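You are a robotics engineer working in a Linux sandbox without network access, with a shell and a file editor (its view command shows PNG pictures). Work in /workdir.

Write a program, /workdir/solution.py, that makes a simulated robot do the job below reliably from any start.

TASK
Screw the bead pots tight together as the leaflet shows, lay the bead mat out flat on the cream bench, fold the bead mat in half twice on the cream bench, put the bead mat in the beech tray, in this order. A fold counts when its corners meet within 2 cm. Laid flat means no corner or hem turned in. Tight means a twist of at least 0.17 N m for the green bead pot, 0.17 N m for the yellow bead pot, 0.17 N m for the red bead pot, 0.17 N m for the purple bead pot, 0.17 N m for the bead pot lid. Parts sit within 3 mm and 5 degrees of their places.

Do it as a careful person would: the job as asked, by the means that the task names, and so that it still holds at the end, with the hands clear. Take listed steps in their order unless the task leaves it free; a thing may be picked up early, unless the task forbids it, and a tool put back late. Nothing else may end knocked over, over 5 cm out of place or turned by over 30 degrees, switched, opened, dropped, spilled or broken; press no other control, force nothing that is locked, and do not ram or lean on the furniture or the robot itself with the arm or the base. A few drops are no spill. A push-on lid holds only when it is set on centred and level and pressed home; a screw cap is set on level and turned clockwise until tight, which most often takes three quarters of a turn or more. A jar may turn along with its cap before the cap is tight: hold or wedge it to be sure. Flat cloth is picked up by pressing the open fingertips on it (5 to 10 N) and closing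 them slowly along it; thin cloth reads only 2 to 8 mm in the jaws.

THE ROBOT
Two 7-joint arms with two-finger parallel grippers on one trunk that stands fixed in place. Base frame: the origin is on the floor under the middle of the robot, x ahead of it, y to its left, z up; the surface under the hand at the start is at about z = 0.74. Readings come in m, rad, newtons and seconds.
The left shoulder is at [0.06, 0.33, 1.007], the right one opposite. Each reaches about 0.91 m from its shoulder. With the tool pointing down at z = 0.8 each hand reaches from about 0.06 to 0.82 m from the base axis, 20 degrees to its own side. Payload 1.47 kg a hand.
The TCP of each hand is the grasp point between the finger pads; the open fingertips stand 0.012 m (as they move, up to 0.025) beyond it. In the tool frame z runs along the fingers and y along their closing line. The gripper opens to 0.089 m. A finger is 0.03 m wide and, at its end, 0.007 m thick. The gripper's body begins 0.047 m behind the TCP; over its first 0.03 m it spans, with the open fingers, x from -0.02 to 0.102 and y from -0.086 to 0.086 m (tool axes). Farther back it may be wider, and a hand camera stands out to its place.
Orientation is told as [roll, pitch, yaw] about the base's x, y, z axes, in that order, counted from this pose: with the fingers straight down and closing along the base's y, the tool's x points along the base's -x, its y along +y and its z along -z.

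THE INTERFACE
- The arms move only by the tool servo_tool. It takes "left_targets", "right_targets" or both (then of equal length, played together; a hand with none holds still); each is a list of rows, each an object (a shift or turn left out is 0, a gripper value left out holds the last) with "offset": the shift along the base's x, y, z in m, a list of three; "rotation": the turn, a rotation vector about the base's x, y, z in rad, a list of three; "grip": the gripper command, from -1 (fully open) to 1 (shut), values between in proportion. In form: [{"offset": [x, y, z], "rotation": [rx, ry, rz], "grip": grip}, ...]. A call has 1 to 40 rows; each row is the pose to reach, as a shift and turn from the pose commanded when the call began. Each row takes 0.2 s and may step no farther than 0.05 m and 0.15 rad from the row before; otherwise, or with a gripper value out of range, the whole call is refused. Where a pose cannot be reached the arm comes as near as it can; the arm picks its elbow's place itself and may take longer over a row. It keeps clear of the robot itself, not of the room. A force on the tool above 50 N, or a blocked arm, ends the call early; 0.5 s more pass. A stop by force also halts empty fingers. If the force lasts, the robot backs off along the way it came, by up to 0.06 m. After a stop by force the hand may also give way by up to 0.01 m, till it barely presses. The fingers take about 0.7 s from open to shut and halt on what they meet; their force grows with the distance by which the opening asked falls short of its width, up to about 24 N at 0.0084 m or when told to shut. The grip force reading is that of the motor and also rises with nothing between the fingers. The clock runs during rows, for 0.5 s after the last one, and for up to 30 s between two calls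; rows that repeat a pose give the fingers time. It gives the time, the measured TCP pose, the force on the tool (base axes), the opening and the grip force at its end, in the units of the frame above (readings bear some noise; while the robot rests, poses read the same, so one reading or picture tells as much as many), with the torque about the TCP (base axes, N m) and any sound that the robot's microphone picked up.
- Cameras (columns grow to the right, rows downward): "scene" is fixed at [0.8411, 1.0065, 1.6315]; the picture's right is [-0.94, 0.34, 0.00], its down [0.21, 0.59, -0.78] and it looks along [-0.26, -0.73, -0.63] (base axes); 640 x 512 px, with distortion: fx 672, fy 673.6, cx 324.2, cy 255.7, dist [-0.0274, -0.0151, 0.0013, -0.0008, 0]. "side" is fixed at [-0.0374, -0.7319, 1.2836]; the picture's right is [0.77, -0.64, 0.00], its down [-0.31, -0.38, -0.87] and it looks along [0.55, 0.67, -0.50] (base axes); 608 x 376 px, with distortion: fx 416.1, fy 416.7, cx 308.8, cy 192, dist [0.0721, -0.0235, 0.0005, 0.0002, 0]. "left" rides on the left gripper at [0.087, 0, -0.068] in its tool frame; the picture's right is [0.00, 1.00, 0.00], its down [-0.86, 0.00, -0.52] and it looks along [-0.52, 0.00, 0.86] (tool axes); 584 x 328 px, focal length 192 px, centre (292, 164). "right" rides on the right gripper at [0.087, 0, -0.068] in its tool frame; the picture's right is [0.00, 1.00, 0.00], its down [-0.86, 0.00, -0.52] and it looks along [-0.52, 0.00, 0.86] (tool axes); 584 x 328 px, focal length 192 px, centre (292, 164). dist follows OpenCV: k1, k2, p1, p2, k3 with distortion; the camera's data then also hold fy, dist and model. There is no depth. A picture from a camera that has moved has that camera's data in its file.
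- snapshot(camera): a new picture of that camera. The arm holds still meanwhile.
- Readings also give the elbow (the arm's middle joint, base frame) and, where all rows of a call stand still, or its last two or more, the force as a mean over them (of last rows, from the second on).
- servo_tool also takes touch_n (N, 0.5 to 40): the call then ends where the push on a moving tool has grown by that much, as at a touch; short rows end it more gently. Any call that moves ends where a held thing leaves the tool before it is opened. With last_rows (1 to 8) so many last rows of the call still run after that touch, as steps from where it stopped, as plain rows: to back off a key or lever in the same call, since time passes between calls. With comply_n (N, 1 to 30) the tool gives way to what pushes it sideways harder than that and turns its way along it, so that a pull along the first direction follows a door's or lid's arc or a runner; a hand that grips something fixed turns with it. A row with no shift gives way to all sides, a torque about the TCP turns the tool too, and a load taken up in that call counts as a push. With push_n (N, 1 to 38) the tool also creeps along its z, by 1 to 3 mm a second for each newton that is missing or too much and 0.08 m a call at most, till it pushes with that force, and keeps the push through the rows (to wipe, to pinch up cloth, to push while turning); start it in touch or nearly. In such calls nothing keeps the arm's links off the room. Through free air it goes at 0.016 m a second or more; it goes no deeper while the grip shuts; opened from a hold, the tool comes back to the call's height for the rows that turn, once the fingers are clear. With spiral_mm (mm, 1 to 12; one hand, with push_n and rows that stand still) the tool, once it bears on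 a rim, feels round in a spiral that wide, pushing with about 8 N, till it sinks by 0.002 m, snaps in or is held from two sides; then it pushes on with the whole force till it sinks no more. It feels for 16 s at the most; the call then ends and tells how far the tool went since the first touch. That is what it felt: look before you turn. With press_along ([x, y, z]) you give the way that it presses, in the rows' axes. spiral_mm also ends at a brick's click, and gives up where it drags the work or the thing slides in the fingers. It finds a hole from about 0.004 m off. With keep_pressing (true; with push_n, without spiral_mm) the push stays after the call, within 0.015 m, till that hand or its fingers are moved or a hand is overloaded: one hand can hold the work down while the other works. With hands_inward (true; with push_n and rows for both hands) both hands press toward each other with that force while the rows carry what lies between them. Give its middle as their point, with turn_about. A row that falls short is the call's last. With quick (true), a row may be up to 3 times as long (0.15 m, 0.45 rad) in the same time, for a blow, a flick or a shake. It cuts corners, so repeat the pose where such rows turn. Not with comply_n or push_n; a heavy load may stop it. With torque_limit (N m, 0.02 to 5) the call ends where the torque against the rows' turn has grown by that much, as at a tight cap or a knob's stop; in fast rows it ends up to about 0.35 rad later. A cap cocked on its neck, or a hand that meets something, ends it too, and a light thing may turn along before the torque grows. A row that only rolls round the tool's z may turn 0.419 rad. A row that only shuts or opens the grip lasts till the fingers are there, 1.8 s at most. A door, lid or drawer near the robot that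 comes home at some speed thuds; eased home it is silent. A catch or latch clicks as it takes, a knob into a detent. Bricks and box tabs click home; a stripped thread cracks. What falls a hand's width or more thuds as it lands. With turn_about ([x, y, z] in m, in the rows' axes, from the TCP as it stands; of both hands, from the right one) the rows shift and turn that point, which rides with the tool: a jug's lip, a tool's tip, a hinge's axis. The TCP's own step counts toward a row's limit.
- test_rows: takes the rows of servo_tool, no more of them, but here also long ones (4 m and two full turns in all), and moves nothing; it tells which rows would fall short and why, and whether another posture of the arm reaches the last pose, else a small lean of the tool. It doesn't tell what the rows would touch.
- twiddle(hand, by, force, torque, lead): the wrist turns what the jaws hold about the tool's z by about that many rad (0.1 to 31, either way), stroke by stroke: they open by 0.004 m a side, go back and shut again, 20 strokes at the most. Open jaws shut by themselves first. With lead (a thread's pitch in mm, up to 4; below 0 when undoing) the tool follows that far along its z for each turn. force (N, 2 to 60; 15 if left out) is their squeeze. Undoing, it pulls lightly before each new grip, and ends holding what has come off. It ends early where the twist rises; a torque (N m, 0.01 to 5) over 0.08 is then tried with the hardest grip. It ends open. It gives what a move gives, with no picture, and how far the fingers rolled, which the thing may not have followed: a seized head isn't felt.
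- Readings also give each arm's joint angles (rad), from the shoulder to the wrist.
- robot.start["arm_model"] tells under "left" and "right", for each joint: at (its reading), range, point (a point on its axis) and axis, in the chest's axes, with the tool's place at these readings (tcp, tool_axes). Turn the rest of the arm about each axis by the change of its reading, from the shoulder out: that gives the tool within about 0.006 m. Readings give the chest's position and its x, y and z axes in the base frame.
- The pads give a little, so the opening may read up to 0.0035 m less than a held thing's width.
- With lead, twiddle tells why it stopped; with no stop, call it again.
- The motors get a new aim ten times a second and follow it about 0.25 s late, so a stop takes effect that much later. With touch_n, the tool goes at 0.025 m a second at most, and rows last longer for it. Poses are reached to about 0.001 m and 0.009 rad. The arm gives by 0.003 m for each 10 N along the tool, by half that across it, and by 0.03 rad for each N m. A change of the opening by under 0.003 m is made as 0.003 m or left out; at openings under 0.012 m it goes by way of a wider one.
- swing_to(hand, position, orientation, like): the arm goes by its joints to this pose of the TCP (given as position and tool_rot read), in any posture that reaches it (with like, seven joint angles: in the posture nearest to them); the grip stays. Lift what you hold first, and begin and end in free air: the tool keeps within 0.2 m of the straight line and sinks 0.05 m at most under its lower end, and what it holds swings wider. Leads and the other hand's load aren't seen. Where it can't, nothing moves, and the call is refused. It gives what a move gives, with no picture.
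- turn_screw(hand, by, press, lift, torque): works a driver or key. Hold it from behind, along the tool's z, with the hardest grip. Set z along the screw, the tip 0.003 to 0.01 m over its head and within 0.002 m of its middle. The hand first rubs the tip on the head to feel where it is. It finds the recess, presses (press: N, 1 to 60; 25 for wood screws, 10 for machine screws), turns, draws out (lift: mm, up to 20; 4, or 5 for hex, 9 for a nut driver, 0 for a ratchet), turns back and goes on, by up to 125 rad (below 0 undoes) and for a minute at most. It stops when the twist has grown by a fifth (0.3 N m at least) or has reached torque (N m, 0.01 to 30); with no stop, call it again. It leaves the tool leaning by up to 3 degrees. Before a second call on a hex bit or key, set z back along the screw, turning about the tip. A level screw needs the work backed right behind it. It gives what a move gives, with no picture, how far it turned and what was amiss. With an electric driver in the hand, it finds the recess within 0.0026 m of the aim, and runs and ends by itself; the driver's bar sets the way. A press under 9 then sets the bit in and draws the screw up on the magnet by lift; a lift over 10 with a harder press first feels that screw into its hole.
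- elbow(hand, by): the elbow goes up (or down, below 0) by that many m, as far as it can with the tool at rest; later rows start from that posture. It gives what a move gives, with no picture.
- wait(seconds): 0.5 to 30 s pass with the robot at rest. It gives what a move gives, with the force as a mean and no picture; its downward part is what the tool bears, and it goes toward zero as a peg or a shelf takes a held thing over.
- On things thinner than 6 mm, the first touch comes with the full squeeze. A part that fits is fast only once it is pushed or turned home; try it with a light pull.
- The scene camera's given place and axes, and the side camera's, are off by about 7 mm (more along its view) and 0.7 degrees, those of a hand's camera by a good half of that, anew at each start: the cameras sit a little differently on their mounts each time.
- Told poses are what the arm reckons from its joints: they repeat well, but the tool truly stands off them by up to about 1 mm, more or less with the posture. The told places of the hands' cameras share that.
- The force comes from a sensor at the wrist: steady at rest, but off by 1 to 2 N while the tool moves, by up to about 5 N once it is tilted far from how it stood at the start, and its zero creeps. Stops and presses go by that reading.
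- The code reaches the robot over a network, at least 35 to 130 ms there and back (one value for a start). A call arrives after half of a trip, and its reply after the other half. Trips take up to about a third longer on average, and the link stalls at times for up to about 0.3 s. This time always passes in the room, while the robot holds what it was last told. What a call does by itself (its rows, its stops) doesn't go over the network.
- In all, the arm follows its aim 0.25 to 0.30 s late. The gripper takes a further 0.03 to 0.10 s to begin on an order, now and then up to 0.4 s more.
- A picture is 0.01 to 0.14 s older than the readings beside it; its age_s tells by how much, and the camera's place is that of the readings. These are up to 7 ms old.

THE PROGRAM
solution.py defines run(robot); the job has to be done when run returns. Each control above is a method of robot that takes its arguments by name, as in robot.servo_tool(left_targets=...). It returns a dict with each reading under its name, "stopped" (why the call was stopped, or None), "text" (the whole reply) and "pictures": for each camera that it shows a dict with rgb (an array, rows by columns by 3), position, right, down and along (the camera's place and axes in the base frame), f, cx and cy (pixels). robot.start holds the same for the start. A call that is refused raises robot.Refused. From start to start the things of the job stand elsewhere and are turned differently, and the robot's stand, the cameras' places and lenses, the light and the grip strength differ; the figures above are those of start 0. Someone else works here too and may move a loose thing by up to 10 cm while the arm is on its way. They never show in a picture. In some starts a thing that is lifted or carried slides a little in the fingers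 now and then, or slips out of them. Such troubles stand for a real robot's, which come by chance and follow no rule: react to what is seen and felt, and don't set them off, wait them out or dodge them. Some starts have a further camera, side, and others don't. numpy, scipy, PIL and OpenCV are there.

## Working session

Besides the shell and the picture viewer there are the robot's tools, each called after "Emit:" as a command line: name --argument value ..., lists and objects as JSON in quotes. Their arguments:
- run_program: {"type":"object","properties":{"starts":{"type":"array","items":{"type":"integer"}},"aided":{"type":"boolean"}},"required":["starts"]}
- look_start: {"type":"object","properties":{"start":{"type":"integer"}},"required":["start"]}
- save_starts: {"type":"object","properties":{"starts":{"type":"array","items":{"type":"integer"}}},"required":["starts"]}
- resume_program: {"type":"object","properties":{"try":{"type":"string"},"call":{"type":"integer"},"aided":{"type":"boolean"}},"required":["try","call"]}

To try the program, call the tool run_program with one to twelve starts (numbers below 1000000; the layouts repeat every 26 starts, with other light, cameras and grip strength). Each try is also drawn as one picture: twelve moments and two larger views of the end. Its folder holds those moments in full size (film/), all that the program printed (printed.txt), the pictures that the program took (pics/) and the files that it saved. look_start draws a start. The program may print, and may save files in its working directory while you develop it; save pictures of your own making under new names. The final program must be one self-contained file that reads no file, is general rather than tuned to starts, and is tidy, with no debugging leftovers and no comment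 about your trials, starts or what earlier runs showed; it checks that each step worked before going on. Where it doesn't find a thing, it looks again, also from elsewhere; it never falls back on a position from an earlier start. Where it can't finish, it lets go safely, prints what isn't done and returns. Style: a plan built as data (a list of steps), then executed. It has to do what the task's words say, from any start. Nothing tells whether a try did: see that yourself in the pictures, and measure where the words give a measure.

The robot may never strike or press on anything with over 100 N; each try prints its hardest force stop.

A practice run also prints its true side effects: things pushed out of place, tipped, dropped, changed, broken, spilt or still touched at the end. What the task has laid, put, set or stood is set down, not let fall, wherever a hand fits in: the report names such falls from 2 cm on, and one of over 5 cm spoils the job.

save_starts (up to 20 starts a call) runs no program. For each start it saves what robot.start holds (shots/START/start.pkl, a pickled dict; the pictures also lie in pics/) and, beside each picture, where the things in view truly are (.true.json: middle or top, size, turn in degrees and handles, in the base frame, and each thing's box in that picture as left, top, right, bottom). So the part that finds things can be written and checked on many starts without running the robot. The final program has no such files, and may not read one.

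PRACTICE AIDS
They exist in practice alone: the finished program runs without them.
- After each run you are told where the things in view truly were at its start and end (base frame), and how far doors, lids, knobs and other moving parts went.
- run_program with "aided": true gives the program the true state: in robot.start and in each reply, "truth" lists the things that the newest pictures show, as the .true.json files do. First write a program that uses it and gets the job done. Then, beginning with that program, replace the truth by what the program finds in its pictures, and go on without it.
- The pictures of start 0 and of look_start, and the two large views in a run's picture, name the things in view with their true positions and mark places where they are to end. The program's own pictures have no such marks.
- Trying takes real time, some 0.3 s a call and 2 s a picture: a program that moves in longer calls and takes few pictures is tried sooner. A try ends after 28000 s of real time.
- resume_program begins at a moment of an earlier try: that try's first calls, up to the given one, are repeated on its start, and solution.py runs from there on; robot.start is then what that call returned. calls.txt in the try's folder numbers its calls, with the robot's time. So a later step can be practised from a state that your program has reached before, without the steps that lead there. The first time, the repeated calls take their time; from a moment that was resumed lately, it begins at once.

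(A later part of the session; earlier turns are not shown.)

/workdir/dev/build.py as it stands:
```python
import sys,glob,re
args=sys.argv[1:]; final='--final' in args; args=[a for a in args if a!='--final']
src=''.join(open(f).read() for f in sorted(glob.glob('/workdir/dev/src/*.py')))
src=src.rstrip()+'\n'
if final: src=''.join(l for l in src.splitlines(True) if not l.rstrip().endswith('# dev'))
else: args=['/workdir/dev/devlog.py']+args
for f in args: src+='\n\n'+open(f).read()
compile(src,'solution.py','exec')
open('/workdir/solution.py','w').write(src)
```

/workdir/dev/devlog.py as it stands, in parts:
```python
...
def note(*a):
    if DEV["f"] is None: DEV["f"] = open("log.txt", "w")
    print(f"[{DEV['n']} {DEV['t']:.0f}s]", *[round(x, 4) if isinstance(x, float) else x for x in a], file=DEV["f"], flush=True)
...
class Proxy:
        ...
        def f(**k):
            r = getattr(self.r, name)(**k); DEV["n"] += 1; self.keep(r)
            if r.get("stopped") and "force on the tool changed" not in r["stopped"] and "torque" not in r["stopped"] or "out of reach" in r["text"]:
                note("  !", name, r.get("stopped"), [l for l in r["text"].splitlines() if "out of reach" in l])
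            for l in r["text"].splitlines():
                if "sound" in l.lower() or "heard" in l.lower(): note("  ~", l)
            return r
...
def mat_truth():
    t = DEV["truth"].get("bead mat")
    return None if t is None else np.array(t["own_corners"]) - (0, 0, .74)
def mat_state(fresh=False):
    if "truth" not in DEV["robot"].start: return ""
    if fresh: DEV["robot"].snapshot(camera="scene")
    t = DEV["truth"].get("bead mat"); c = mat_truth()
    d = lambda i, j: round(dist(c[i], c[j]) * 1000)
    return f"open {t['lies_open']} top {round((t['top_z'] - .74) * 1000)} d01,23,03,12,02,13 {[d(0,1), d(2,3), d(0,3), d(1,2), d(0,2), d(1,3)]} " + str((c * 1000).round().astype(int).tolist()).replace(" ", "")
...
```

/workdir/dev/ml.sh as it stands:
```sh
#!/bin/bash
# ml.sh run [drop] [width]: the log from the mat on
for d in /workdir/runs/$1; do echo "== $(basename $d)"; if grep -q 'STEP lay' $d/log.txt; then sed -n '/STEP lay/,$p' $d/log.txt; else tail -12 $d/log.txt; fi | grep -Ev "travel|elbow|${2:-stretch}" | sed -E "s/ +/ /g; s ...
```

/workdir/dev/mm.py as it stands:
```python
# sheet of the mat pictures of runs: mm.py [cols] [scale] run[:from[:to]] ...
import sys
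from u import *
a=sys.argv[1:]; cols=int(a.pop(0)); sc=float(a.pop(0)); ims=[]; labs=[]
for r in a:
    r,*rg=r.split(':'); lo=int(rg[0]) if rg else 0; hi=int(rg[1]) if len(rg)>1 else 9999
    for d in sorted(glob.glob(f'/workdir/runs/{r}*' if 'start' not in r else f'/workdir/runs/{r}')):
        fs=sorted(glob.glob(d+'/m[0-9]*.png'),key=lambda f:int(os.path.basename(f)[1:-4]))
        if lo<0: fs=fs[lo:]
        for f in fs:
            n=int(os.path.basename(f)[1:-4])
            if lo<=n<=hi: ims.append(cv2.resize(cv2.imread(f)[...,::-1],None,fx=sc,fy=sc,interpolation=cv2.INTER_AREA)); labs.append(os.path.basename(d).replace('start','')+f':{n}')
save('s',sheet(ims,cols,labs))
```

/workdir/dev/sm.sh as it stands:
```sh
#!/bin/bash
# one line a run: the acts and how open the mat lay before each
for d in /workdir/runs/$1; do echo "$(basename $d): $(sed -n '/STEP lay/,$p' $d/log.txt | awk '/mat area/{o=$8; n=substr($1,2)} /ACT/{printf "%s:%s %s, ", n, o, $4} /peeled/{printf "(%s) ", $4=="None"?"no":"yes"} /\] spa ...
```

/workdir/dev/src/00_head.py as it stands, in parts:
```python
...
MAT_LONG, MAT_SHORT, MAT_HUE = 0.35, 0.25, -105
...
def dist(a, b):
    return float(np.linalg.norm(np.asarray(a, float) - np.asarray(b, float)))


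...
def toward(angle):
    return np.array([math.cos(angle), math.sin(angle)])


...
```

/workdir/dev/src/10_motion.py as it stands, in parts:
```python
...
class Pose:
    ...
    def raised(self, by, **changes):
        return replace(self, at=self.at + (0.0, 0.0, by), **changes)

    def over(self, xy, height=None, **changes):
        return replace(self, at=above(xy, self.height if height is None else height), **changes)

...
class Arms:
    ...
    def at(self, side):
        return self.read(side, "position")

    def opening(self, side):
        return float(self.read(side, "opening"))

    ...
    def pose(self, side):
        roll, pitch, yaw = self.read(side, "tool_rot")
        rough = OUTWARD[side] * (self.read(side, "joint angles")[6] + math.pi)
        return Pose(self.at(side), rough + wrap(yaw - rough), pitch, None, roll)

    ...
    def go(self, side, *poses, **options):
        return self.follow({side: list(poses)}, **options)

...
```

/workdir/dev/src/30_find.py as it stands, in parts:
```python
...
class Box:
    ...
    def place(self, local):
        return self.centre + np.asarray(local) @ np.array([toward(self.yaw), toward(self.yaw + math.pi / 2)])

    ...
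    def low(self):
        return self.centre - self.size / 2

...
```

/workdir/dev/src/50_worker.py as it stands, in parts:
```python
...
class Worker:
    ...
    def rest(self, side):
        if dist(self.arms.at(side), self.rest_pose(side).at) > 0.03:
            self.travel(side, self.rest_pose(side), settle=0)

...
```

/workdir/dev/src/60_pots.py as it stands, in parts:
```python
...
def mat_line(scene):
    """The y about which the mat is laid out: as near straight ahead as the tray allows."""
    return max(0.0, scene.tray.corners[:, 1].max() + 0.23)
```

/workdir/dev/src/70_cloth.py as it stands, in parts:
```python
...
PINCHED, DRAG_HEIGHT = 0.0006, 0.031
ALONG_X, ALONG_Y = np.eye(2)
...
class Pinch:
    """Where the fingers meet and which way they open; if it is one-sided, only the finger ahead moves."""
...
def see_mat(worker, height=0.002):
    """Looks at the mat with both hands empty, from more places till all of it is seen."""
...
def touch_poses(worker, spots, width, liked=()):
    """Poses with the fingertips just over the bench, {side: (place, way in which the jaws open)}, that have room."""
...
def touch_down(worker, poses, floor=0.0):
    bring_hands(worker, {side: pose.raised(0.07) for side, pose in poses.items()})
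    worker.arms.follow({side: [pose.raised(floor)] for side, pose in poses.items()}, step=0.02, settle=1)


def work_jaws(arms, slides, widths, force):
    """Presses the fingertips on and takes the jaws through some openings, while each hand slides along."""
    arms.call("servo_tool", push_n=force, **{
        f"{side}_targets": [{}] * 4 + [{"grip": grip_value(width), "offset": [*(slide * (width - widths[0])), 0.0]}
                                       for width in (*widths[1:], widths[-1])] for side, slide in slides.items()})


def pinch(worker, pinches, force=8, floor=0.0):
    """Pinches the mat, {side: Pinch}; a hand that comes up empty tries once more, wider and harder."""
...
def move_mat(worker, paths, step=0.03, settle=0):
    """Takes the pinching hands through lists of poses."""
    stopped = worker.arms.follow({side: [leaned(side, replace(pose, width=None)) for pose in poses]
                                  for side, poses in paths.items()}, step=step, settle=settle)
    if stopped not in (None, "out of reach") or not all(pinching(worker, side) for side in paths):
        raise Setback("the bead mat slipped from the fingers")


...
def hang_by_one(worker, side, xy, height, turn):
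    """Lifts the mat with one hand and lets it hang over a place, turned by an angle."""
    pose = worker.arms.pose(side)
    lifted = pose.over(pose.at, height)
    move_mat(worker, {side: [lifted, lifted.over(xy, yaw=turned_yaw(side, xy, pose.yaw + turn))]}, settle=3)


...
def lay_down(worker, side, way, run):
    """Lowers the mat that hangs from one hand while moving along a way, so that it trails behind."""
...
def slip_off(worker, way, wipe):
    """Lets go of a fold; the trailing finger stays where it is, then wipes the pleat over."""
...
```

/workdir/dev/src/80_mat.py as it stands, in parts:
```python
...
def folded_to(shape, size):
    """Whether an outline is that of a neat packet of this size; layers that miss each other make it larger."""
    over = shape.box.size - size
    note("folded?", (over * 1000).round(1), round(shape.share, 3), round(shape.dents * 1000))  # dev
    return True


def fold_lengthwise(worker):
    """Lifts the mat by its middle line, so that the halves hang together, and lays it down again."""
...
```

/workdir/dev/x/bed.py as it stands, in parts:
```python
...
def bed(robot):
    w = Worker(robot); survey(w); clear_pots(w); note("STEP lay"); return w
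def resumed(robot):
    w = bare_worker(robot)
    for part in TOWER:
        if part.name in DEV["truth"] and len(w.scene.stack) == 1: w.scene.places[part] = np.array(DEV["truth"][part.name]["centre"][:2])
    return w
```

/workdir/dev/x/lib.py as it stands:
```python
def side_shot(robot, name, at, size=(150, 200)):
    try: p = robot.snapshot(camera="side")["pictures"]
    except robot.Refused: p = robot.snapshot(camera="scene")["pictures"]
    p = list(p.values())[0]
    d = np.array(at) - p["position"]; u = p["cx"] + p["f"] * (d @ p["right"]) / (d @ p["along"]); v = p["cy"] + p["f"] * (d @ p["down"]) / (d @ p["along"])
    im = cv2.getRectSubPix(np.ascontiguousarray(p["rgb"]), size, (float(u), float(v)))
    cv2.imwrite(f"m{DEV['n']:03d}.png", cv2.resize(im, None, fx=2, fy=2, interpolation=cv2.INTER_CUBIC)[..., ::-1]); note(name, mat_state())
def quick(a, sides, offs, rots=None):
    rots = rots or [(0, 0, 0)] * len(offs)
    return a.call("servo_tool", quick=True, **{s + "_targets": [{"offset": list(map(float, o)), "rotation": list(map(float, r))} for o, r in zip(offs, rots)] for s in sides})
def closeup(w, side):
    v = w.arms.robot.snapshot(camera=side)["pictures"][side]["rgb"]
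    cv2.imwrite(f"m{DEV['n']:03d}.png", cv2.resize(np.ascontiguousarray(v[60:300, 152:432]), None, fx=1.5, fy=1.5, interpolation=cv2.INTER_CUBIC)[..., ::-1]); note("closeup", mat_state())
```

View /workdir/view/s.png

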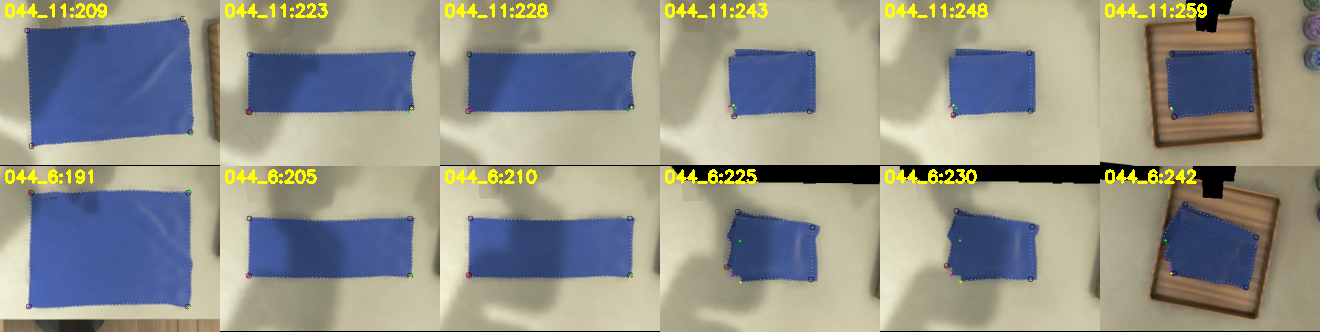

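```bash
cd /workdir/runs; ls | tail -14; cat 043*/log.txt | grep -v "travel\|elbow" | cut -c1-170 | tail; tail -5 043*/calls.txt | cut -c1-200; cat ../dev/x/e4.py; cat ../dev/src/40_scene.py
```

```text
041_start8
042_start1
042_start13
042_start3
042_start6
043_start8
044_start1
044_start10
044_start11
044_start13
044_start3
044_start5
044_start6
044_start8
[88 351s] span 0.2807 [-0.0, 0.2, -0.1, 1.1, 3.4] 6 open 0.2 top 275 d01,23,03,12,02,13 [304, 343, 173, 189, 380, 360] [[576,156,232],[581,-148,244],[627,-180,63],[599,16
[89 353s]   ! servo_tool stopped in row 5 (left hand): the held thing left the tool; the commanded pose is now the measured one []
[89 353s]                                  ^^^^^^^^^^^^^^^^^^^^^^^^^^^^^^^^^^^^^^^^^^^^^^^^^^^^^^^^^^^^^^^^
                      for side, pose in poses.items()}, step, settle)
                      ^^^^^^^^^^^^^^^^^^^^^^^^^^^^^^^^^^^^^^^^^^^^^^^
  File "solution.py", line 1557, in move_mat
    raise Setback("the bead mat slipped from the fingers")
<run_path>.Setback: the bead mat slipped from the fingers

[91 353s] END B[598,-615,16]/0  top[0, 0]/0 cpu 4.196
196 351.1 s servo_tool
197 351.2 s snapshot
198 352.9 s servo_tool
199 352.9 s snapshot
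200 353.0 s snapshot
def MAIN(robot):
    w = resumed(robot)
    for act in (near_lay, near_lay, flip, near_lay):
        shape = see_mat(w); lies_flat(w.scene, shape)
        note("ACT", act.__name__); take(w, *long_side(shape, False)); act(w)
    lies_flat(w.scene, see_mat(w))
# ---------------------------------------------------------------- room to move

# Balls that cover a hand, in tool axes: x, y, z, radius, and the share of the opening that adds to y.
HAND_BALLS = np.array(
    [(x, sign * y, z, radius, sign * 0.5) for sign in (1, -1) for x, y, z, radius in (
        (0.009, 0.005, 0.016, 0.006), (-0.009, 0.005, 0.016, 0.006), (0.008, 0.007, 0.002, 0.009),
        (-0.008, 0.007, 0.002, 0.009), (0.0, 0.014, -0.022, 0.018), (0.0, 0.026, -0.048, 0.020))]
    + [(x, y, -0.072, 0.026, 0.0) for x in (0.04, 0.078) for y in (-0.02, 0.02)]
    + [(0.0, y, -0.075, 0.028, 0.0) for y in (-0.04, 0.0, 0.04)]
    + [(-0.032, y, -0.098, 0.024, 0.0) for y in (-0.015, 0.015)]
    + [(0.0, 0.0, z, 0.047, 0.0) for z in (-0.135, -0.17, -0.21, -0.25)])
MARGIN = 0.014
MAT_HEIGHT = 0.065


def hand_balls(poses, width, hang=0.0):
    """Balls (x, y, z, radius) that cover a hand at each pose, with a round load that hangs so far under it."""
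    at = np.array([pose.at for pose in poses])[:, None]
    axes = Rotation.from_euler("xyz", [pose.angles for pose in poses]).as_matrix() @ TOOL_DOWN
    centres = at + (HAND_BALLS[:, :3] + np.outer(HAND_BALLS[:, 4], (0, width, 0))) @ axes.transpose(0, 2, 1)
    radii = HAND_BALLS[:, 3]
    if hang:
        rims = np.array([(*(POT_RADIUS * toward(angle)), -depth) for angle in np.arange(10) * math.tau / 10
                         for depth in np.arange(hang, 0.0, -0.03)])
        centres, radii = np.concatenate([centres, at + rims], 1), np.concatenate([radii, np.full(len(rims), 0.001)])
    return np.concatenate([centres, np.broadcast_to(radii[:, None], (*centres.shape[:2], 1))], -1)


def apart(balls, others):
    """The gap between each ball of one set and each of another."""
    return np.linalg.norm(balls[..., None, :3] - others[:, :3], axis=-1) - balls[..., 3:] - others[:, 3]


def prism_gap(aside, over):
    """The distance from an upright solid, given that from its side and that from its top."""
    return np.hypot(np.maximum(aside, 0), np.maximum(over, 0)) + np.minimum(np.maximum(aside, over), 0)


class Scene:
    """What is known of the things on the bench. The tower is listed under its lowest part."""

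    def __init__(self, bench, leaflet, tray):
        self.bench, self.leaflet, self.tray = bench, leaflet, tray
        self.grid = Grid(bench.low, bench.high, 0.005)
        self.from_mat = np.ones(self.grid.points.shape[:2])
        self.mat_at = bench.centre - (0.1, 0.0)
        self.places = {}
        self.stack = [BLUE]

    def note_mat(self, covered):
        if covered.any():
            self.from_mat = ndimage.distance_transform_edt(~covered) * self.grid.cell
            self.mat_at = self.grid.points[covered].mean(0)

    def stack_of(self, part):
        return self.stack if part is BLUE else [part]

    def top_of(self, part):
        """The topmost part of what stands in this part's place, and the height of its foot."""
        return levels(self.stack_of(part))[0]

    def height(self, part):
        top, foot = self.top_of(part)
        return foot + top.height

    def gap(self, balls, ignore=None):
        """Each ball's distance from the nearest hard thing."""
        xy, height = balls[..., :2], balls[..., 2] - BENCH_Z
        depth, across = np.moveaxis(self.leaflet.local(xy), -1, 0)
        face = 0.86 * (0.6 * height - depth - LEAFLET_DEPTH / 2)
        gaps = [prism_gap(prism_gap(np.abs(across) - LEAFLET_WIDTH / 2, face), height - LEAFLET_HEIGHT),
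                prism_gap(self.tray.outside(xy), height - TRAY_HEIGHT)]
        gaps += [prism_gap(np.linalg.norm(xy - place, axis=-1) - POT_RADIUS, height - self.height(part))
                 for part, place in self.places.items() if part is not ignore]
        return np.min(gaps, axis=0) - balls[..., 3]

    def mat_gap(self, balls):
        aside = self.grid.value(self.from_mat, np.clip(balls[..., :2], self.grid.low, self.grid.points[-1, -1]))
        return prism_gap(aside, balls[..., 2] - BENCH_Z - MAT_HEIGHT) - balls[..., 3]

    def room(self, xy, ignore=None):
        """How far a place is from other things and from the bench's edge."""
        low = np.concatenate([above(xy, 0.0), np.zeros((*xy.shape[:-1], 1))], -1)
        return np.min([self.gap(low, ignore), self.mat_gap(low), -self.bench.outside(xy)], axis=0)


def ways(start, goal):
    """Lists of poses that lead from one pose to another: straight, or level by way of one point."""
    yield [goal]
    rings = [end.at[:2] + radius * toward(angle) for end, radius in ((goal, 0.11), (goal, 0.17), (start, 0.13))
             for angle in np.arange(10) * math.tau / 10]
    for level in (0.0, 0.035, 0.065, 0.11, 0.17, 0.23):
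        level += min(start.height, goal.height)
        first, second = max(level, start.height), max(level, goal.height)
        for via in (start.at[:2], goal.at[:2], *rings):
            for turned in (goal, start):
                yield [start.over(start.at, first), turned.over(via, first), turned.over(via, second),
                       goal.over(goal.at, second), goal]


def way_cost(start, way, loaded):
    """Its length; with a load, the stretches count more the higher they run."""
    return sum((dist(a.at, b.at) + 0.03 * dist(a.angles, b.angles)) * (1 + loaded * 12 * (a.height + b.height))
               for a, b in zip([start, *way], way))


def route(scene, side, start, goal, width, hang, other):
    """The cheapest way that keeps clear of the things and of the balls of the other hand, or None."""
    def gaps(poses):
        balls = hand_balls(poses, width, hang)
        return np.stack([scene.gap(balls).min(1), scene.mat_gap(balls).min(1), apart(balls, other).min((1, 2)) - 0.02])

    ends = gaps([start, goal])
    for way in sorted(ways(start, goal), key=lambda way: way_cost(start, way, bool(hang))):
        if not all(pose.at[0] > 0.2 and reaches(side, pose) for pose in way[1:-1]):
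            continue
        poses = [pose for a, b in zip([start, *way], way) for pose in a.blend(b, a.steps_to(b, 0.015, 0.2))]
        away = np.array([[dist(pose.at, end.at) for pose in poses] for end in (start, goal)])
        needed = np.minimum(MARGIN, (ends[:, :, None] + 0.15 * np.maximum(away - 0.04, 0)).min(1) - 0.002)
        if (gaps(poses) >= needed).all():
            return way
    return None
```

```bash
cd /workdir/runs; grep -v "travel\|elbow" 043*/log.txt | cut -c1-140 | head -14; head -3 043*/calls.txt; sed -n '108,150p' 043*/calls.txt | awk '{printf "%s:%s:%s ", $1,$2,substr($4,1,4)}'; echo; cd ../dev; ./sm.sh '032*' | cut -c1-400; ./sm.sh '044*' | cut -c1-420
```

```text
[8 223s] mat area 0.723 True open 0.71 top 24 d01,23,03,12,02,13 [347, 349, 131, 125, 379, 363] [[566,169,11],[560,-178,5],[435,-186,2],[436
[8 223s] flat? 0.723 [10. 66. 19. 90.] 17
[8 223s] ACT near_lay
[14 235s] pinched {'left': (0.0023, 0.0345), 'right': (0.0023, 0.033)}
[22 246s] span 0.2706 [0.0, 0.1, 0.2, 0.0, 1.7] 6 open 0.27 top 277 d01,23,03,12,02,13 [347, 295, 185, 181, 364, 373] [[633,173,74],[645,-17
[24 251s] laid open 0.94 top 23 d01,23,03,12,02,13 [356, 305, 231, 248, 408, 406] [[533,183,1],[548,-173,1],[301,-153,1],[304,152,1]]
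[32 260s] mat area 1.002 True open 0.98 top 11 d01,23,03,12,02,13 [354, 352, 239, 248, 433, 424] [[533,182,4],[552,-171,1],[304,-186,1],[295
[32 260s] flat? 1.002 [ 6.  5.  2. 13.] 8
[32 260s] ACT near_lay
[37 271s] pinched {'left': (0.0016, 0.0367), 'right': (0.0023, 0.0349)}
[46 284s] span 0.2787 [-0.3, -0.5, 0.0, 0.6, 5.0] 7 open 0.24 top 278 d01,23,03,12,02,13 [329, 315, 188, 191, 363, 382] [[694,149,81],[653,-
[48 289s] laid open 0.89 top 31 d01,23,03,12,02,13 [357, 321, 209, 251, 410, 407] [[528,186,1],[553,-170,1],[302,-156,1],[320,164,1]]
[56 299s] mat area 0.981 True open 0.95 top 15 d01,23,03,12,02,13 [354, 342, 241, 252, 439, 414] [[528,185,2],[555,-168,1],[304,-192,1],[290
[56 299s] flat? 0.981 [14.  3.  1. 17.] 14
1 1.9 s servo_tool
2 1.9 s snapshot
3 2.0 s snapshot
108:219.4:snap 109:219.5:snap 110:219.6:snap 111:219.7:snap 112:219.7:snap 113:220.8:serv 114:221.9:serv 115:222.9:serv 116:223.0:snap 117:223.1:snap 118:225.4:serv 119:227.4:serv 120:228.6:elbo 121:230.2:serv 122:233.2:serv 123:234.8:serv 124:238.8:serv 125:240.0:serv 126:241.2:serv 127:242.4:serv 128:243.6:serv 129:244.8:serv 130:246.0:serv 131:246.1:snap 132:250.9:serv 133:250.9:snap 134:251.8:serv 135:254.6:serv 136:255.8:serv 137:257.6:serv 138:259.5:serv 139:260.5:serv 140:260.6:snap 141:260.6:snap 142:263.2:serv 143:265.3:serv 144:266.9:serv 145:269.9:serv 146:270.9:serv 147:275.7:serv 148:276.9:serv 149:278.2:serv 150:279.4:serv 
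032_start12: <! servo_tool None ['left hand out of reach, appr> <! servo_tool None ['left hand out of reach, appr> <STEP fold the bead mat once> <folded? [9.2 9.9] 0.53 9> <STEP fold the bead mat again> <folded? [19. 15.] 0.28 27> <STEP put the bead mat in the tray> <! servo_tool None ['right hand out of reach, app> <! servo_tool None ['right hand out of reach, app> <in tray -0.0044> <folded? [12.
032_start15: <! servo_tool None ['left hand out of reach, appr> end 0.91
032_start22: <setback no corner of the bead mat lies free> <STEP fold the bead mat once> <folded? [4. 3.] 0.509 6> <STEP fold the bead mat again> <folded? [27. 13.] 0.266 32> <STEP put the bead mat in the tray> <! elbow None ['left hand out of reach, approache> <in tray -0.011> <folded? [25. 15.] 0.264 33> end 0.27
032_start4: <! servo_tool None ['left hand out of reach, appr> <! servo_tool None ['left hand out of reach, appr> <STEP fold the bead mat once> <folded? [8. 7.] 0.527 8> <STEP fold the bead mat again> <folded? [13.  3.] 0.265 11> <STEP put the bead mat in the tray> <! elbow None ['left hand out of reach, approache> <in tray -0.0091> <folded? [5.2 3.6] 0.25 6> end 0.26
044_start1: 64:0.28 diagonal, [0.38] 97:0.51 peel, (yes) [0.24] 126:0.39 diagonal, <! servo_tool None ['left hand out of reach, appr> [0.33] 160:0.37 peel, <! servo_tool stopped in row 2 (right hand): the > (no) (no) 186:0.26 diagonal, [0.34] 221:0.51 peel, (no) (yes) [0.30] 251:0.5 hem, [0.29] end 0.5
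044_start10: 63:0.23 diagonal, [0.37] 97:0.52 peel, (no) (no) 123:0.28 diagonal, <! servo_tool None ['left hand out of reach, appr> [0.36] 157:0.57 hem, [0.25] 180:0.52 diagonal, <! servo_tool None ['left hand out of reach, appr> [0.34] 215:0.57 peel, (no) (no) 237:0.31 hem, [0.26] end 0.31
044_start11: 55:0.26 diagonal, [0.36] 87:0.51 peel, (yes) [0.36] 126:0.84 hem, [0.22] 149:0.84 hem, [0.29] 184:0.94 smooth, 194:0.97 smooth, <STEP fold the bead mat once> <folded? [8.9 4.4] 0.52 8> <STEP fold the bead mat again> <folded? [ 5.6 18.9] 0.278 15> <STEP put the bead mat in the tray> <in tray -0.0136> <folded? [ 7.4 18.3] 0.275 11> end 0.28
044_start13: 70:0.25 diagonal, [0.37] 103:0.53 peel, (yes) [0.27] 131:0.45 hem, [0.29] 163:0.47 peel, (no) (yes) [0.21] 195:0.35 diagonal, [0.38] 228:0.6 hem, [0.28] 255:0.84 hem, <! servo_tool stopped in row 3 (right hand): the > <setback the bead mat slipped from the fingers> end 0.84
044_start3: 57:0.28 diagonal, [0.29] 90:0.4 peel, (no) (no) 112:0.47 hem, [0.29] 144:0.5 peel, (no) (no) 166:0.47 hem, <! servo_tool stopped in row 2 (left hand): the h> [0.29] 198:0.49 peel, (yes) [0.34] 240:0.65 hem, [0.29] end 0.65
044_start5: 67:0.24 diagonal, [0.35] 102:0.51 peel, <! elbow None ['left hand out of reach, approache> (yes) <! elbow None ['left hand out of reach, approache> [0.32] <! servo_tool None ['left hand out of reach, appr> <! elbow None ['left hand out of reach, approache> 157:0.54 hem, [0.29] 182:0.4 peel, (yes) [0.32] 227:0.47 diagonal, <! servo_tool None ['left hand out of reach, appr> [0.37] 268:0.57 hem, [0.25] 295:0
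044_start6: 55:0.28 diagonal, [0.33] 87:0.34 diagonal, [0.38] 121:0.47 peel, <! elbow None ['left hand out of reach, approache> (yes) [0.36] 163:0.76 hem, [0.26] <STEP fold the bead mat once> <folded? [6. 7.] 0.518 5> <STEP fold the bead mat again> <folded? [12.8 26.8] 0.28 19> <STEP put the bead mat in the tray> <! elbow None ['left hand out of reach, approache> <in tray -0.0048> <folded? [27.5 29.1] 0.291 31> end 0
044_start8: 63:0.29 diagonal, [0.37] 97:0.59 hem, [0.29] 124:0.53 peel, <! servo_tool None ['right hand out of reach, app> (yes) [0.44] 146:0.52 hem, [0.27] 169:0.54 peel, (yes) [0.30] 196:0.38 hem, [0.28] 224:0.44 peel, (yes) [0.27] end 0.49
```

```bash
cd /workdir/dev; grep -A3 "STEP fold the bead mat again" -h ../runs/032*/log.txt >/dev/null; for d in ../runs/032_start{12,22,4}; do sed -n '/fold the bead mat again/,/in the tray/p' $d/log.txt | grep -E "pinched|hung|laid" | sed -E 's/d01,23,03,12,02,13 //' | cut -c1-150; done; grep -n "def mat_line" -A6 src/*.py
cat > x/f.py <<'E'
def gaps():
    c = mat_truth(); return round(1000 * max(dist(a, b) for a in c for b in c))
def v1(w, width, force, shift, edge):
    s, a = w.scene, w.arms
    strip = see_mat(w).box
    w.rest("right")
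    pinch(w, {"left": Pinch(strip.place((0.0, shift)), toward(strip.yaw), width, yaw=0.0)}, force=force)
    x0, y = s.bench.low[0], mat_line(s)
    if edge:
        hang_by_one(w, "left", np.array([x0 - .03, y]), MAT_LONG / 2 + 0.04, math.pi - strip.yaw)
        note("hung", mat_state(True)); p = a.pose("left")
        move_mat(w, {"left": [p.over((x0 + d, y), h) for d, h in ((-.03, .13), (.10, DRAG_HEIGHT + .012), (.24, DRAG_HEIGHT))]}, .022, 1)
        s.mat_at = np.array([x0 + .16, y]); slip_off(w, ALONG_X, 0.0)
    else:
        end = np.array([x0 + .15, y - .08])
        hang_by_one(w, "left", end + 0.34 * ALONG_Y, MAT_LONG / 2 + 0.04, math.pi / 2 - strip.yaw)
        lay_down(w, "left", -ALONG_Y, 0.34); slip_off(w, -ALONG_Y, 0.0)
    folded_to(see_mat(w), (MAT_LONG / 2, MAT_SHORT / 2)); note("GAP", gaps())
E
cat > x/e5.py <<'E'
def MAIN(robot):
    w = resumed(robot); fold_lengthwise(w); note("MARK"); v1(w, .06, 12, 0.0, True)
E
python3 build.py x/lib.py x/bed.py x/f.py x/e5.py
```

```text
[656 1140s] pinched {'left': (0.0023, 0.0316)}
[658 1144s] hung open 0.1 top 205 [26, 22, 38, 36, 29, 55] [[600,221,11],[605,246,18],[584,222,35],[572,204,30]]
[660 1148s] laid open 0.25 top 39 [7, 13, 43, 48, 49, 44] [[596,93,1],[596,94,8],[557,66,13],[563,65,1]]
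[492 805s] pinched {'left': (0.0032, 0.0339)}
[494 809s] hung open 0.07 top 208 [44, 56, 29, 17, 61, 40] [[379,216,10],[358,237,43],[347,247,52],[373,201,34]]
[496 813s] laid open 0.24 top 31 [38, 39, 48, 14, 49, 30] [[388,90,7],[361,64,4],[349,61,10],[382,43,1]]
[410 676s] pinched {'left': (0.004, 0.0314)}
[412 680s] hung open 0.08 top 207 [17, 37, 28, 9, 17, 42] [[532,228,25],[530,211,25],[523,215,30],[534,246,47]]
[414 684s] laid open 0.23 top 38 [6, 5, 23, 19, 21, 21] [[535,81,6],[536,77,1],[523,64,5],[526,60,7]]
src/60_pots.py:346:def mat_line(scene):
src/60_pots.py-347-    """The y about which the mat is laid out: as near straight ahead as the tray allows."""
src/60_pots.py-348-    return max(0.0, scene.tray.corners[:, 1].max() + 0.23)
src/60_pots.py-349-
src/60_pots.py-350-
```

Emit:
resume_program --try "043_start8" --call 141 --aided true

```text
start 8: the program ran to its end; ended at 341 s after 43 calls; force stops 0; side effects: none; picture: runs/045_start8/film.png
truly, at the start (base frame, m): blue bead pot middle [0.589, -0.109, 0.756], turned -90.0 degrees; green bead pot middle [0.447, 0.023, 0.756], turned 141.0 degrees; yellow bead pot middle [0.595, 0.112, 0.756], turned 94.0 degrees; red bead pot middle [0.685, 0.299, 0.756], turned -110.0 degrees; purple bead pot middle [0.6, -0.199, 0.756], turned 6.0 degrees; bead pot lid middle [0.547, -0.022, 0.747], turned 167.0 degrees; bead mat middle [0.498, 0.227, 0.758], its own corners [[0.525, 0.357, 0.741], [0.528, 0.238, 0.754], [0.513, 0.171, 0.786], [0.573, 0.285, 0.741]], 29% lying open; cream bench top [0.587, -0.04, 0.74], turned -90.0 degrees; beech tray top [0.439, -0.409, 0.745], turned -82.0 degrees; beech tray middle [0.439, -0.409, 0.752], turned -82.0 degrees; bead pot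 leaflet middle [0.781, -0.04, 0.873], turned -90.0 degrees
truly, at the end (base frame, m): blue bead pot middle [0.598, -0.615, 0.756], turned -88.0 degrees; green bead pot middle [0.694, 0.536, 0.756], turned 127.0 degrees; yellow bead pot middle [0.634, 0.533, 0.756], turned 63.0 degrees; red bead pot middle [0.57, 0.537, 0.756], turned -100.0 degrees; purple bead pot middle [0.534, -0.616, 0.756], turned 4.0 degrees; bead pot lid middle [0.655, -0.616, 0.747], turned 130.0 degrees; bead mat middle [0.455, 0.007, 0.753], its own corners [[0.316, 0.045, 0.741], [0.467, 0.007, 0.741], [0.381, -0.027, 0.741], [0.388, -0.036, 0.742]], 25% lying open; cream bench top [0.587, -0.04, 0.74], turned -90.0 degrees; beech tray top [0.439, -0.409, 0.745], turned -82.0 degrees; bead pot leaflet middle [0.781, -0.04, 0.873], turned -90.0 degrees; beech tray middle [0.439, -0.409, 0.752], turned -82.0 degrees
```

```bash
cd /workdir/dev; ./ml.sh '045*'
```

```text
== 045_start8
32 pinched {left: (0.0127,0.0314)}
34 hung open 0.13 top 207 [98,24,96,84,107,88] [[215,39,-21],[304,7,3],[247,-49,30],[234,-32,40]]
41 mat area 0.238 True open 0.25 top 36 [156,11,108,92,97,90] [[316,45,1],[467,7,1],[381,-27,1],[388,-36,2]]
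41 folded? [ 57.1 -11.1] 0.238 47
41 GAP 156
43 END B[598,-615,16]/0 top[0,0]/0 cpu 4.2794
```

```bash
cd /workdir/dev; grep -v "travel\|elbow" ../runs/045*/log.txt | sed -E 's/d01,23,03,12,02,13 //' | cut -c1-150 | head -12; rm -f ../view/s.png; python3 mm.py 5 0.6 045_start8
```

```text
[8 264s] mat area 1.005 True open 0.98 top 11 [354, 352, 239, 248, 433, 424] [[533,182,4],[552,-171,1],[304,-186,1],[295,166,1]]
[13 287s] pinched {'left': (0.0023, 0.035), 'right': (0.0023, 0.0343)}
[16 294s] laid open 0.49 top 23 [354, 349, 6, 2, 354, 349] [[421,174,2],[418,-180,1],[418,-180,3],[418,169,3]]
[22 304s] mat area 0.517 True open 0.51 top 12 [354, 349, 6, 2, 354, 349] [[421,174,3],[418,-180,1],[418,-180,3],[417,169,3]]
[22 304s] folded? [2. 7.] 0.517 6
[22 304s] MARK
[27 308s] mat area 0.516 True open 0.51 top 12 [354, 349, 6, 2, 354, 349] [[421,174,3],[418,-180,1],[418,-180,3],[417,169,3]]
[32 321s] pinched {'left': (0.0127, 0.0314)}
[34 326s] hung open 0.13 top 207 [98, 24, 96, 84, 107, 88] [[215,39,-21],[304,7,3],[247,-49,30],[234,-32,40]]
[41 340s] mat area 0.238 True open 0.25 top 36 [156, 11, 108, 92, 97, 90] [[316,45,1],[467,7,1],[381,-27,1],[388,-36,2]]
[41 340s] folded? [ 57.1 -11.1] 0.238 47
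[41 340s] GAP 156
```

View /workdir/view/s.png

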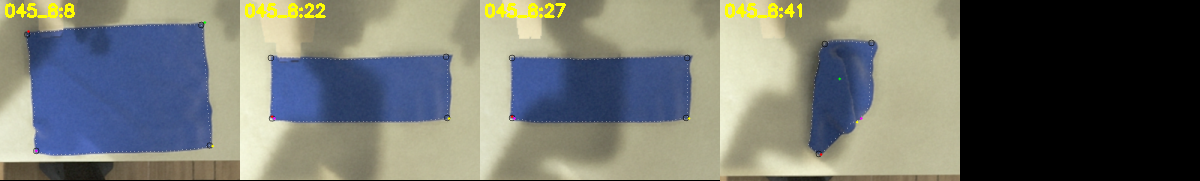

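```bash
cd /workdir/dev; cat >> x/f.py <<'E'
def probe(w, width, force, shift, steps=8):
    s, a = w.scene, w.arms
    strip = see_mat(w).box
    w.rest("right")
    touch_down(w, touch_poses(w, {"left": (strip.place((0.0, shift)), toward(strip.yaw))}, width, {"left": 0.0}))
    work_jaws(a, {"left": np.zeros(2)}, np.linspace(width, 0, steps), force)
    closeup(w, "left"); w.pinches["left"] = None
    a.go("left", a.pose("left").raised(.012)); note("pinched", width, force, shift, a.opening("left"))
    a.go("left", a.pose("left").raised(.04), settle=1); side_shot(w.arms.robot, "up", a.at("left") - (0, 0, .04), (130, 100))
    a.go("left", a.pose("left").raised(.14), step=.025, settle=3); side_shot(w.arms.robot, "hung", a.at("left") - (0, 0, .1), (130, 130)); note("GAP", gaps(), a.opening("left"))
E
cat > ex.sh <<'E'
#!/bin/bash
# ex.sh 'python statement': a resumed experiment
cd /workdir/dev; printf 'def MAIN(robot):\n    w = resumed(robot)\n    %s\n' "$1" > x/e5.py; python3 build.py x/lib.py x/bed.py x/f.py x/e5.py
E
chmod +x ex.sh; ./ex.sh 'probe(w, .05, 8, 0.0)'; sed -n '160,164p' ../runs/045*/calls.txt
```

```text
160 302.9 s servo_tool
161 304.0 s servo_tool
162 304.0 s snapshot
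163 304.1 s snapshot
164 305.7 s servo_tool
```

Emit:
resume_program --try "045_start8" --call 163 --aided true

```text
start 8: the program ran to its end; ended at 329 s after 20 calls; force stops 0; side effects: bm mat is still touched; picture: runs/046_start8/film.png
truly, at the start (base frame, m): blue bead pot middle [0.589, -0.109, 0.756], turned -90.0 degrees; green bead pot middle [0.447, 0.023, 0.756], turned 141.0 degrees; yellow bead pot middle [0.595, 0.112, 0.756], turned 94.0 degrees; red bead pot middle [0.685, 0.299, 0.756], turned -110.0 degrees; purple bead pot middle [0.6, -0.199, 0.756], turned 6.0 degrees; bead pot lid middle [0.547, -0.022, 0.747], turned 167.0 degrees; bead mat middle [0.498, 0.227, 0.758], its own corners [[0.525, 0.357, 0.741], [0.528, 0.238, 0.754], [0.513, 0.171, 0.786], [0.573, 0.285, 0.741]], 29% lying open; cream bench top [0.587, -0.04, 0.74], turned -90.0 degrees; beech tray top [0.439, -0.409, 0.745], turned -82.0 degrees; beech tray middle [0.439, -0.409, 0.752], turned -82.0 degrees; bead pot leaflet middle [0.781, -0.04, 0.873], turned -90.0 degrees
truly, at the end (base frame, m): blue bead pot middle [0.598, -0.615, 0.756], turned -88.0 degrees; green bead pot middle [0.694, 0.536, 0.756], turned 127.0 degrees; yellow bead pot middle [0.634, 0.533, 0.756], turned 63.0 degrees; red bead pot middle [0.57, 0.537, 0.756], turned -100.0 degrees; purple bead pot middle [0.534, -0.616, 0.756], turned 4.0 degrees; bead pot lid middle [0.655, -0.616, 0.747], turned 130.0 degrees; bead mat middle [0.488, -0.004, 0.837], its own corners [[0.517, 0.043, 0.741], [0.485, -0.036, 0.741], [0.421, -0.018, 0.77], [0.426, 0.007, 0.77]], 11% lying open; cream bench top [0.587, -0.04, 0.74], turned -90.0 degrees; beech tray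 top [0.439, -0.409, 0.745], turned -82.0 degrees; beech tray middle [0.439, -0.409, 0.752], turned -82.0 degrees; bead pot leaflet middle [0.781, -0.04, 0.873], turned -90.0 degrees
```

```bash
cd /workdir/dev; ./ex.sh 'probe(w, .05, 8, -0.03)'
```

```text
(no output)
```

Emit:
resume_program --try "045_start8" --call 163 --aided true

```text
start 8: the program ran to its end; ended at 330 s after 20 calls; force stops 0; side effects: bm mat is still touched; picture: runs/047_start8/film.png
truly, at the start (base frame, m): blue bead pot middle [0.589, -0.109, 0.756], turned -90.0 degrees; green bead pot middle [0.447, 0.023, 0.756], turned 141.0 degrees; yellow bead pot middle [0.595, 0.112, 0.756], turned 94.0 degrees; red bead pot middle [0.685, 0.299, 0.756], turned -110.0 degrees; purple bead pot middle [0.6, -0.199, 0.756], turned 6.0 degrees; bead pot lid middle [0.547, -0.022, 0.747], turned 167.0 degrees; bead mat middle [0.498, 0.227, 0.758], its own corners [[0.525, 0.357, 0.741], [0.528, 0.238, 0.754], [0.513, 0.171, 0.786], [0.573, 0.285, 0.741]], 29% lying open; cream bench top [0.587, -0.04, 0.74], turned -90.0 degrees; beech tray top [0.439, -0.409, 0.745], turned -82.0 degrees; beech tray middle [0.439, -0.409, 0.752], turned -82.0 degrees; bead pot leaflet middle [0.781, -0.04, 0.873], turned -90.0 degrees
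truly, at the end (base frame, m): blue bead pot middle [0.598, -0.615, 0.756], turned -88.0 degrees; green bead pot middle [0.694, 0.536, 0.756], turned 127.0 degrees; yellow bead pot middle [0.634, 0.533, 0.756], turned 63.0 degrees; red bead pot middle [0.57, 0.537, 0.756], turned -100.0 degrees; purple bead pot middle [0.534, -0.616, 0.756], turned 4.0 degrees; bead pot lid middle [0.655, -0.616, 0.747], turned 130.0 degrees; bead mat middle [0.488, -0.001, 0.846], its own corners [[0.458, 0.002, 0.749], [0.452, -0.007, 0.75], [0.442, -0.007, 0.76], [0.451, 0.009, 0.758]], 8% lying open; cream bench top [0.587, -0.04, 0.74], turned -90.0 degrees; beech tray top [0.439, -0.409, 0.745], turned -82.0 degrees; bead pot leaflet middle [0.781, -0.04, 0.873], turned -90.0 degrees; beech tray middle [0.439, -0.409, 0.752], turned -82.0 degrees
```

```bash
cd /workdir/dev; ./ex.sh 'probe(w, .085, 8, 0.0, 12)'
```

```text
(no output)
```

Emit:
resume_program --try "045_start8" --call 163 --aided true

```text
start 8: the program ran to its end; ended at 327 s after 20 calls; force stops 0; side effects: bm mat is still touched; picture: runs/048_start8/film.png
truly, at the start (base frame, m): blue bead pot middle [0.589, -0.109, 0.756], turned -90.0 degrees; green bead pot middle [0.447, 0.023, 0.756], turned 141.0 degrees; yellow bead pot middle [0.595, 0.112, 0.756], turned 94.0 degrees; red bead pot middle [0.685, 0.299, 0.756], turned -110.0 degrees; purple bead pot middle [0.6, -0.199, 0.756], turned 6.0 degrees; bead pot lid middle [0.547, -0.022, 0.747], turned 167.0 degrees; bead mat middle [0.498, 0.227, 0.758], its own corners [[0.525, 0.357, 0.741], [0.528, 0.238, 0.754], [0.513, 0.171, 0.786], [0.573, 0.285, 0.741]], 29% lying open; cream bench top [0.587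, -0.04, 0.74], turned -90.0 degrees; beech tray top [0.439, -0.409, 0.745], turned -82.0 degrees; beech tray middle [0.439, -0.409, 0.752], turned -82.0 degrees; bead pot leaflet middle [0.781, -0.04, 0.873], turned -90.0 degrees
truly, at the end (base frame, m): blue bead pot middle [0.598, -0.615, 0.756], turned -88.0 degrees; green bead pot middle [0.694, 0.536, 0.756], turned 127.0 degrees; yellow bead pot middle [0.634, 0.533, 0.756], turned 63.0 degrees; red bead pot middle [0.57, 0.537, 0.756], turned -100.0 degrees; purple bead pot middle [0.534, -0.616, 0.756], turned 4.0 degrees; bead pot lid middle [0.655, -0.616, 0.747], turned 130.0 degrees; bead mat middle [0.474, 0.001, 0.873], its own corners [[0.41, -0.002, 0.792], [0.433, 0.002, 0.783], [0.428, -0.013, 0.787], [0.424, 0.005, 0.799]], 9% lying open; cream bench top [0.587, -0.04, 0.74], turned -90.0 degrees; beech tray top [0.439, -0.409, 0.745], turned -82.0 degrees; beech tray middle [0.439, -0.409, 0.752], turned -82.0 degrees; bead pot leaflet middle [0.781, -0.04, 0.873], turned -90.0 degrees
```

```bash
cd /workdir/dev; ./ml.sh '04[678]*' 'END|closeup|up open'; rm -f ../view/s.png; python3 mm.py 6 0.7 046_start8:6 047_start8:6 048_start8:6
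```

```text
== 046_start8
8 mat area 0.514 True open 0.51 top 12 [354,349,6,2,354,349] [[421,174,3],[418,-180,1],[418,-180,3],[417,169,3]]
14 pinched 0.05 8 0.0 0.0023
18 hung open 0.11 top 206 [85,16,103,75,114,77] [[517,43,1],[485,-36,1],[421,-11,30],[426,4,30]]
18 GAP 114 0.0023
== 047_start8
8 mat area 0.514 True open 0.51 top 12 [354,349,6,2,354,349] [[421,174,3],[418,-180,1],[418,-180,3],[417,169,3]]
14 pinched 0.05 8 -0.03 0.006
18 hung open 0.08 top 205 [11,17,13,15,22,18] [[456,0,9],[451,-10,10],[441,-10,21],[449,5,19]]
18 GAP 22 0.006
== 048_start8
8 mat area 0.514 True open 0.51 top 12 [354,349,6,2,354,349] [[421,174,3],[418,-180,1],[418,-180,3],[417,169,3]]
14 pinched 0.085 8 0.0 0.0032
18 hung open 0.07 top 223 [25,17,18,12,18,18] [[411,-6,52],[434,0,43],[428,-9,47],[425,2,59]]
18 GAP 25 0.0032
```

View /workdir/view/s.png

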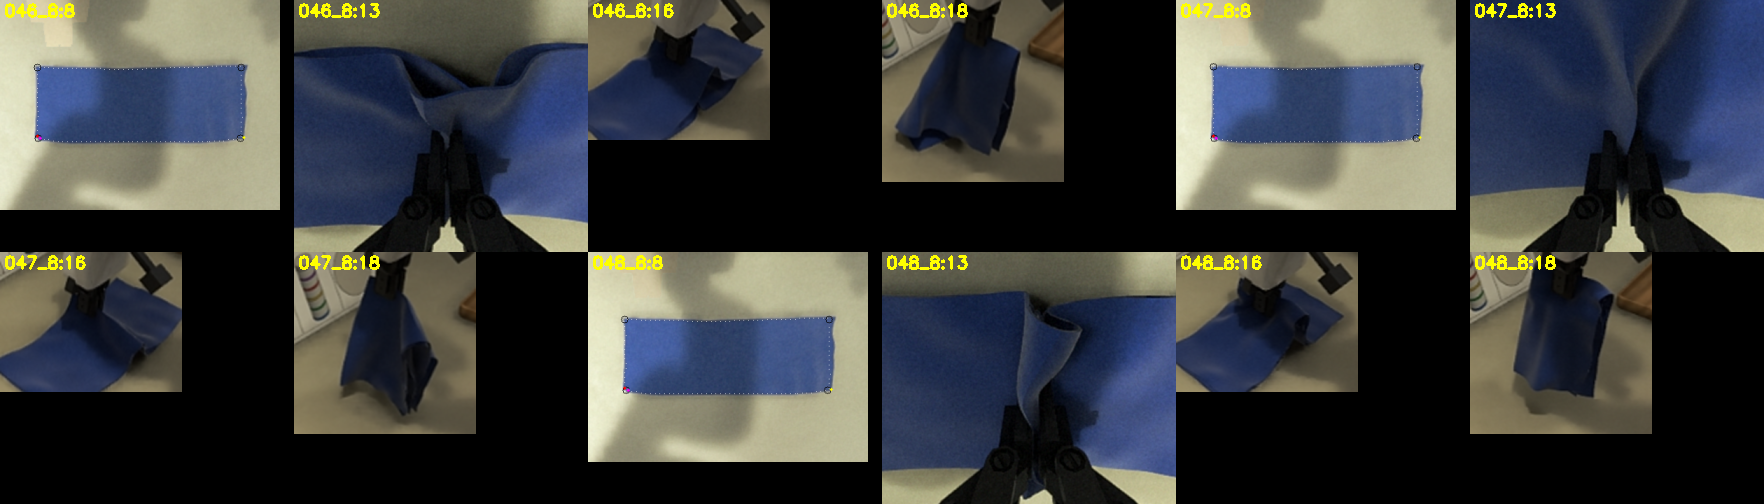

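```bash
cd /workdir/dev; cat >> x/f.py <<'E'
def v4(w, width, force, shift, edge, wipe=.045):
    s, a = w.scene, w.arms
    strip = see_mat(w).box
    w.rest("right")
    touch_down(w, touch_poses(w, {"left": (strip.place((0.0, shift)), toward(strip.yaw))}, width, {"left": 0.0}))
    work_jaws(a, {"left": np.zeros(2)}, np.linspace(width, 0, 12), force)
    closeup(w, "left"); w.pinches["left"] = None
    a.go("left", a.pose("left").raised(.012)); note("pinched", width, force, shift, a.opening("left"))
    x0, y = s.bench.low[0], mat_line(s)
    if edge:
        hang_by_one(w, "left", np.array([x0 - .03, y]), .19, math.pi - strip.yaw)
        side_shot(w.arms.robot, "hung", a.at("left") - (0, 0, .1), (130, 130)); p = a.pose("left")
        move_mat(w, {"left": [p.over((x0 + d, y), h) for d, h in ((-.03, .10), (.07, DRAG_HEIGHT + .012), (.21, DRAG_HEIGHT))]}, .022, 1)
        note("laid", mat_state(True))
        s.mat_at = np.array([x0 + .16, y]); slip_off(w, ALONG_X, wipe)
    else:
        end = np.array([x0 + .15, y - .05])
        hang_by_one(w, "left", end + 0.3 * ALONG_Y, .185, math.pi / 2 - strip.yaw)
        side_shot(w.arms.robot, "hung", a.at("left") - (0, 0, .1), (130, 130))
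        lay_down(w, "left", -ALONG_Y, 0.3); slip_off(w, -ALONG_Y, wipe)
    folded_to(see_mat(w), (MAT_LONG / 2, MAT_SHORT / 2)); note("GAP", gaps())
E
./ex.sh 'v4(w, .085, 8, -0.008, True)'
```

```text
(no output)
```

Emit:
resume_program --try "045_start8" --call 163 --aided true

```text
start 8: the program ran to its end; ended at 346 s after 26 calls; force stops 0; side effects: none; picture: runs/049_start8/film.png
truly, at the start (base frame, m): blue bead pot middle [0.589, -0.109, 0.756], turned -90.0 degrees; green bead pot middle [0.447, 0.023, 0.756], turned 141.0 degrees; yellow bead pot middle [0.595, 0.112, 0.756], turned 94.0 degrees; red bead pot middle [0.685, 0.299, 0.756], turned -110.0 degrees; purple bead pot middle [0.6, -0.199, 0.756], turned 6.0 degrees; bead pot lid middle [0.547, -0.022, 0.747], turned 167.0 degrees; bead mat middle [0.498, 0.227, 0.758], its own corners [[0.525, 0.357, 0.741], [0.528, 0.238, 0.754], [0.513, 0.171, 0.786], [0.573, 0.285, 0.741]], 29% lying open; cream bench top [0.587, -0.04, 0.74], turned -90.0 degrees; beech tray top [0.439, -0.409, 0.745], turned -82.0 degrees; beech tray middle [0.439, -0.409, 0.752], turned -82.0 degrees; bead pot leaflet middle [0.781, -0.04, 0.873], turned -90.0 degrees
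truly, at the end (base frame, m): blue bead pot middle [0.598, -0.615, 0.756], turned -88.0 degrees; green bead pot middle [0.694, 0.536, 0.756], turned 127.0 degrees; yellow bead pot middle [0.634, 0.533, 0.756], turned 63.0 degrees; red bead pot middle [0.57, 0.537, 0.756], turned -100.0 degrees; purple bead pot middle [0.534, -0.616, 0.756], turned 4.0 degrees; bead pot lid middle [0.655, -0.616, 0.747], turned 130.0 degrees; bead mat middle [0.477, -0.01, 0.746], its own corners [[0.369, -0.058, 0.741], [0.394, -0.052, 0.741], [0.403, -0.062, 0.741], [0.406, -0.074, 0.741]], 28% lying open; cream bench top [0.587, -0.04, 0.74], turned -90.0 degrees; beech tray top [0.439, -0.409, 0.745], turned -82.0 degrees; bead pot leaflet middle [0.781, -0.04, 0.873], turned -90.0 degrees; beech tray middle [0.439, -0.409, 0.752], turned -82.0 degrees
```

```bash
cd /workdir/dev; ./ex.sh 'v4(w, .085, 12, -0.008, False)'
```

```text
(no output)
```

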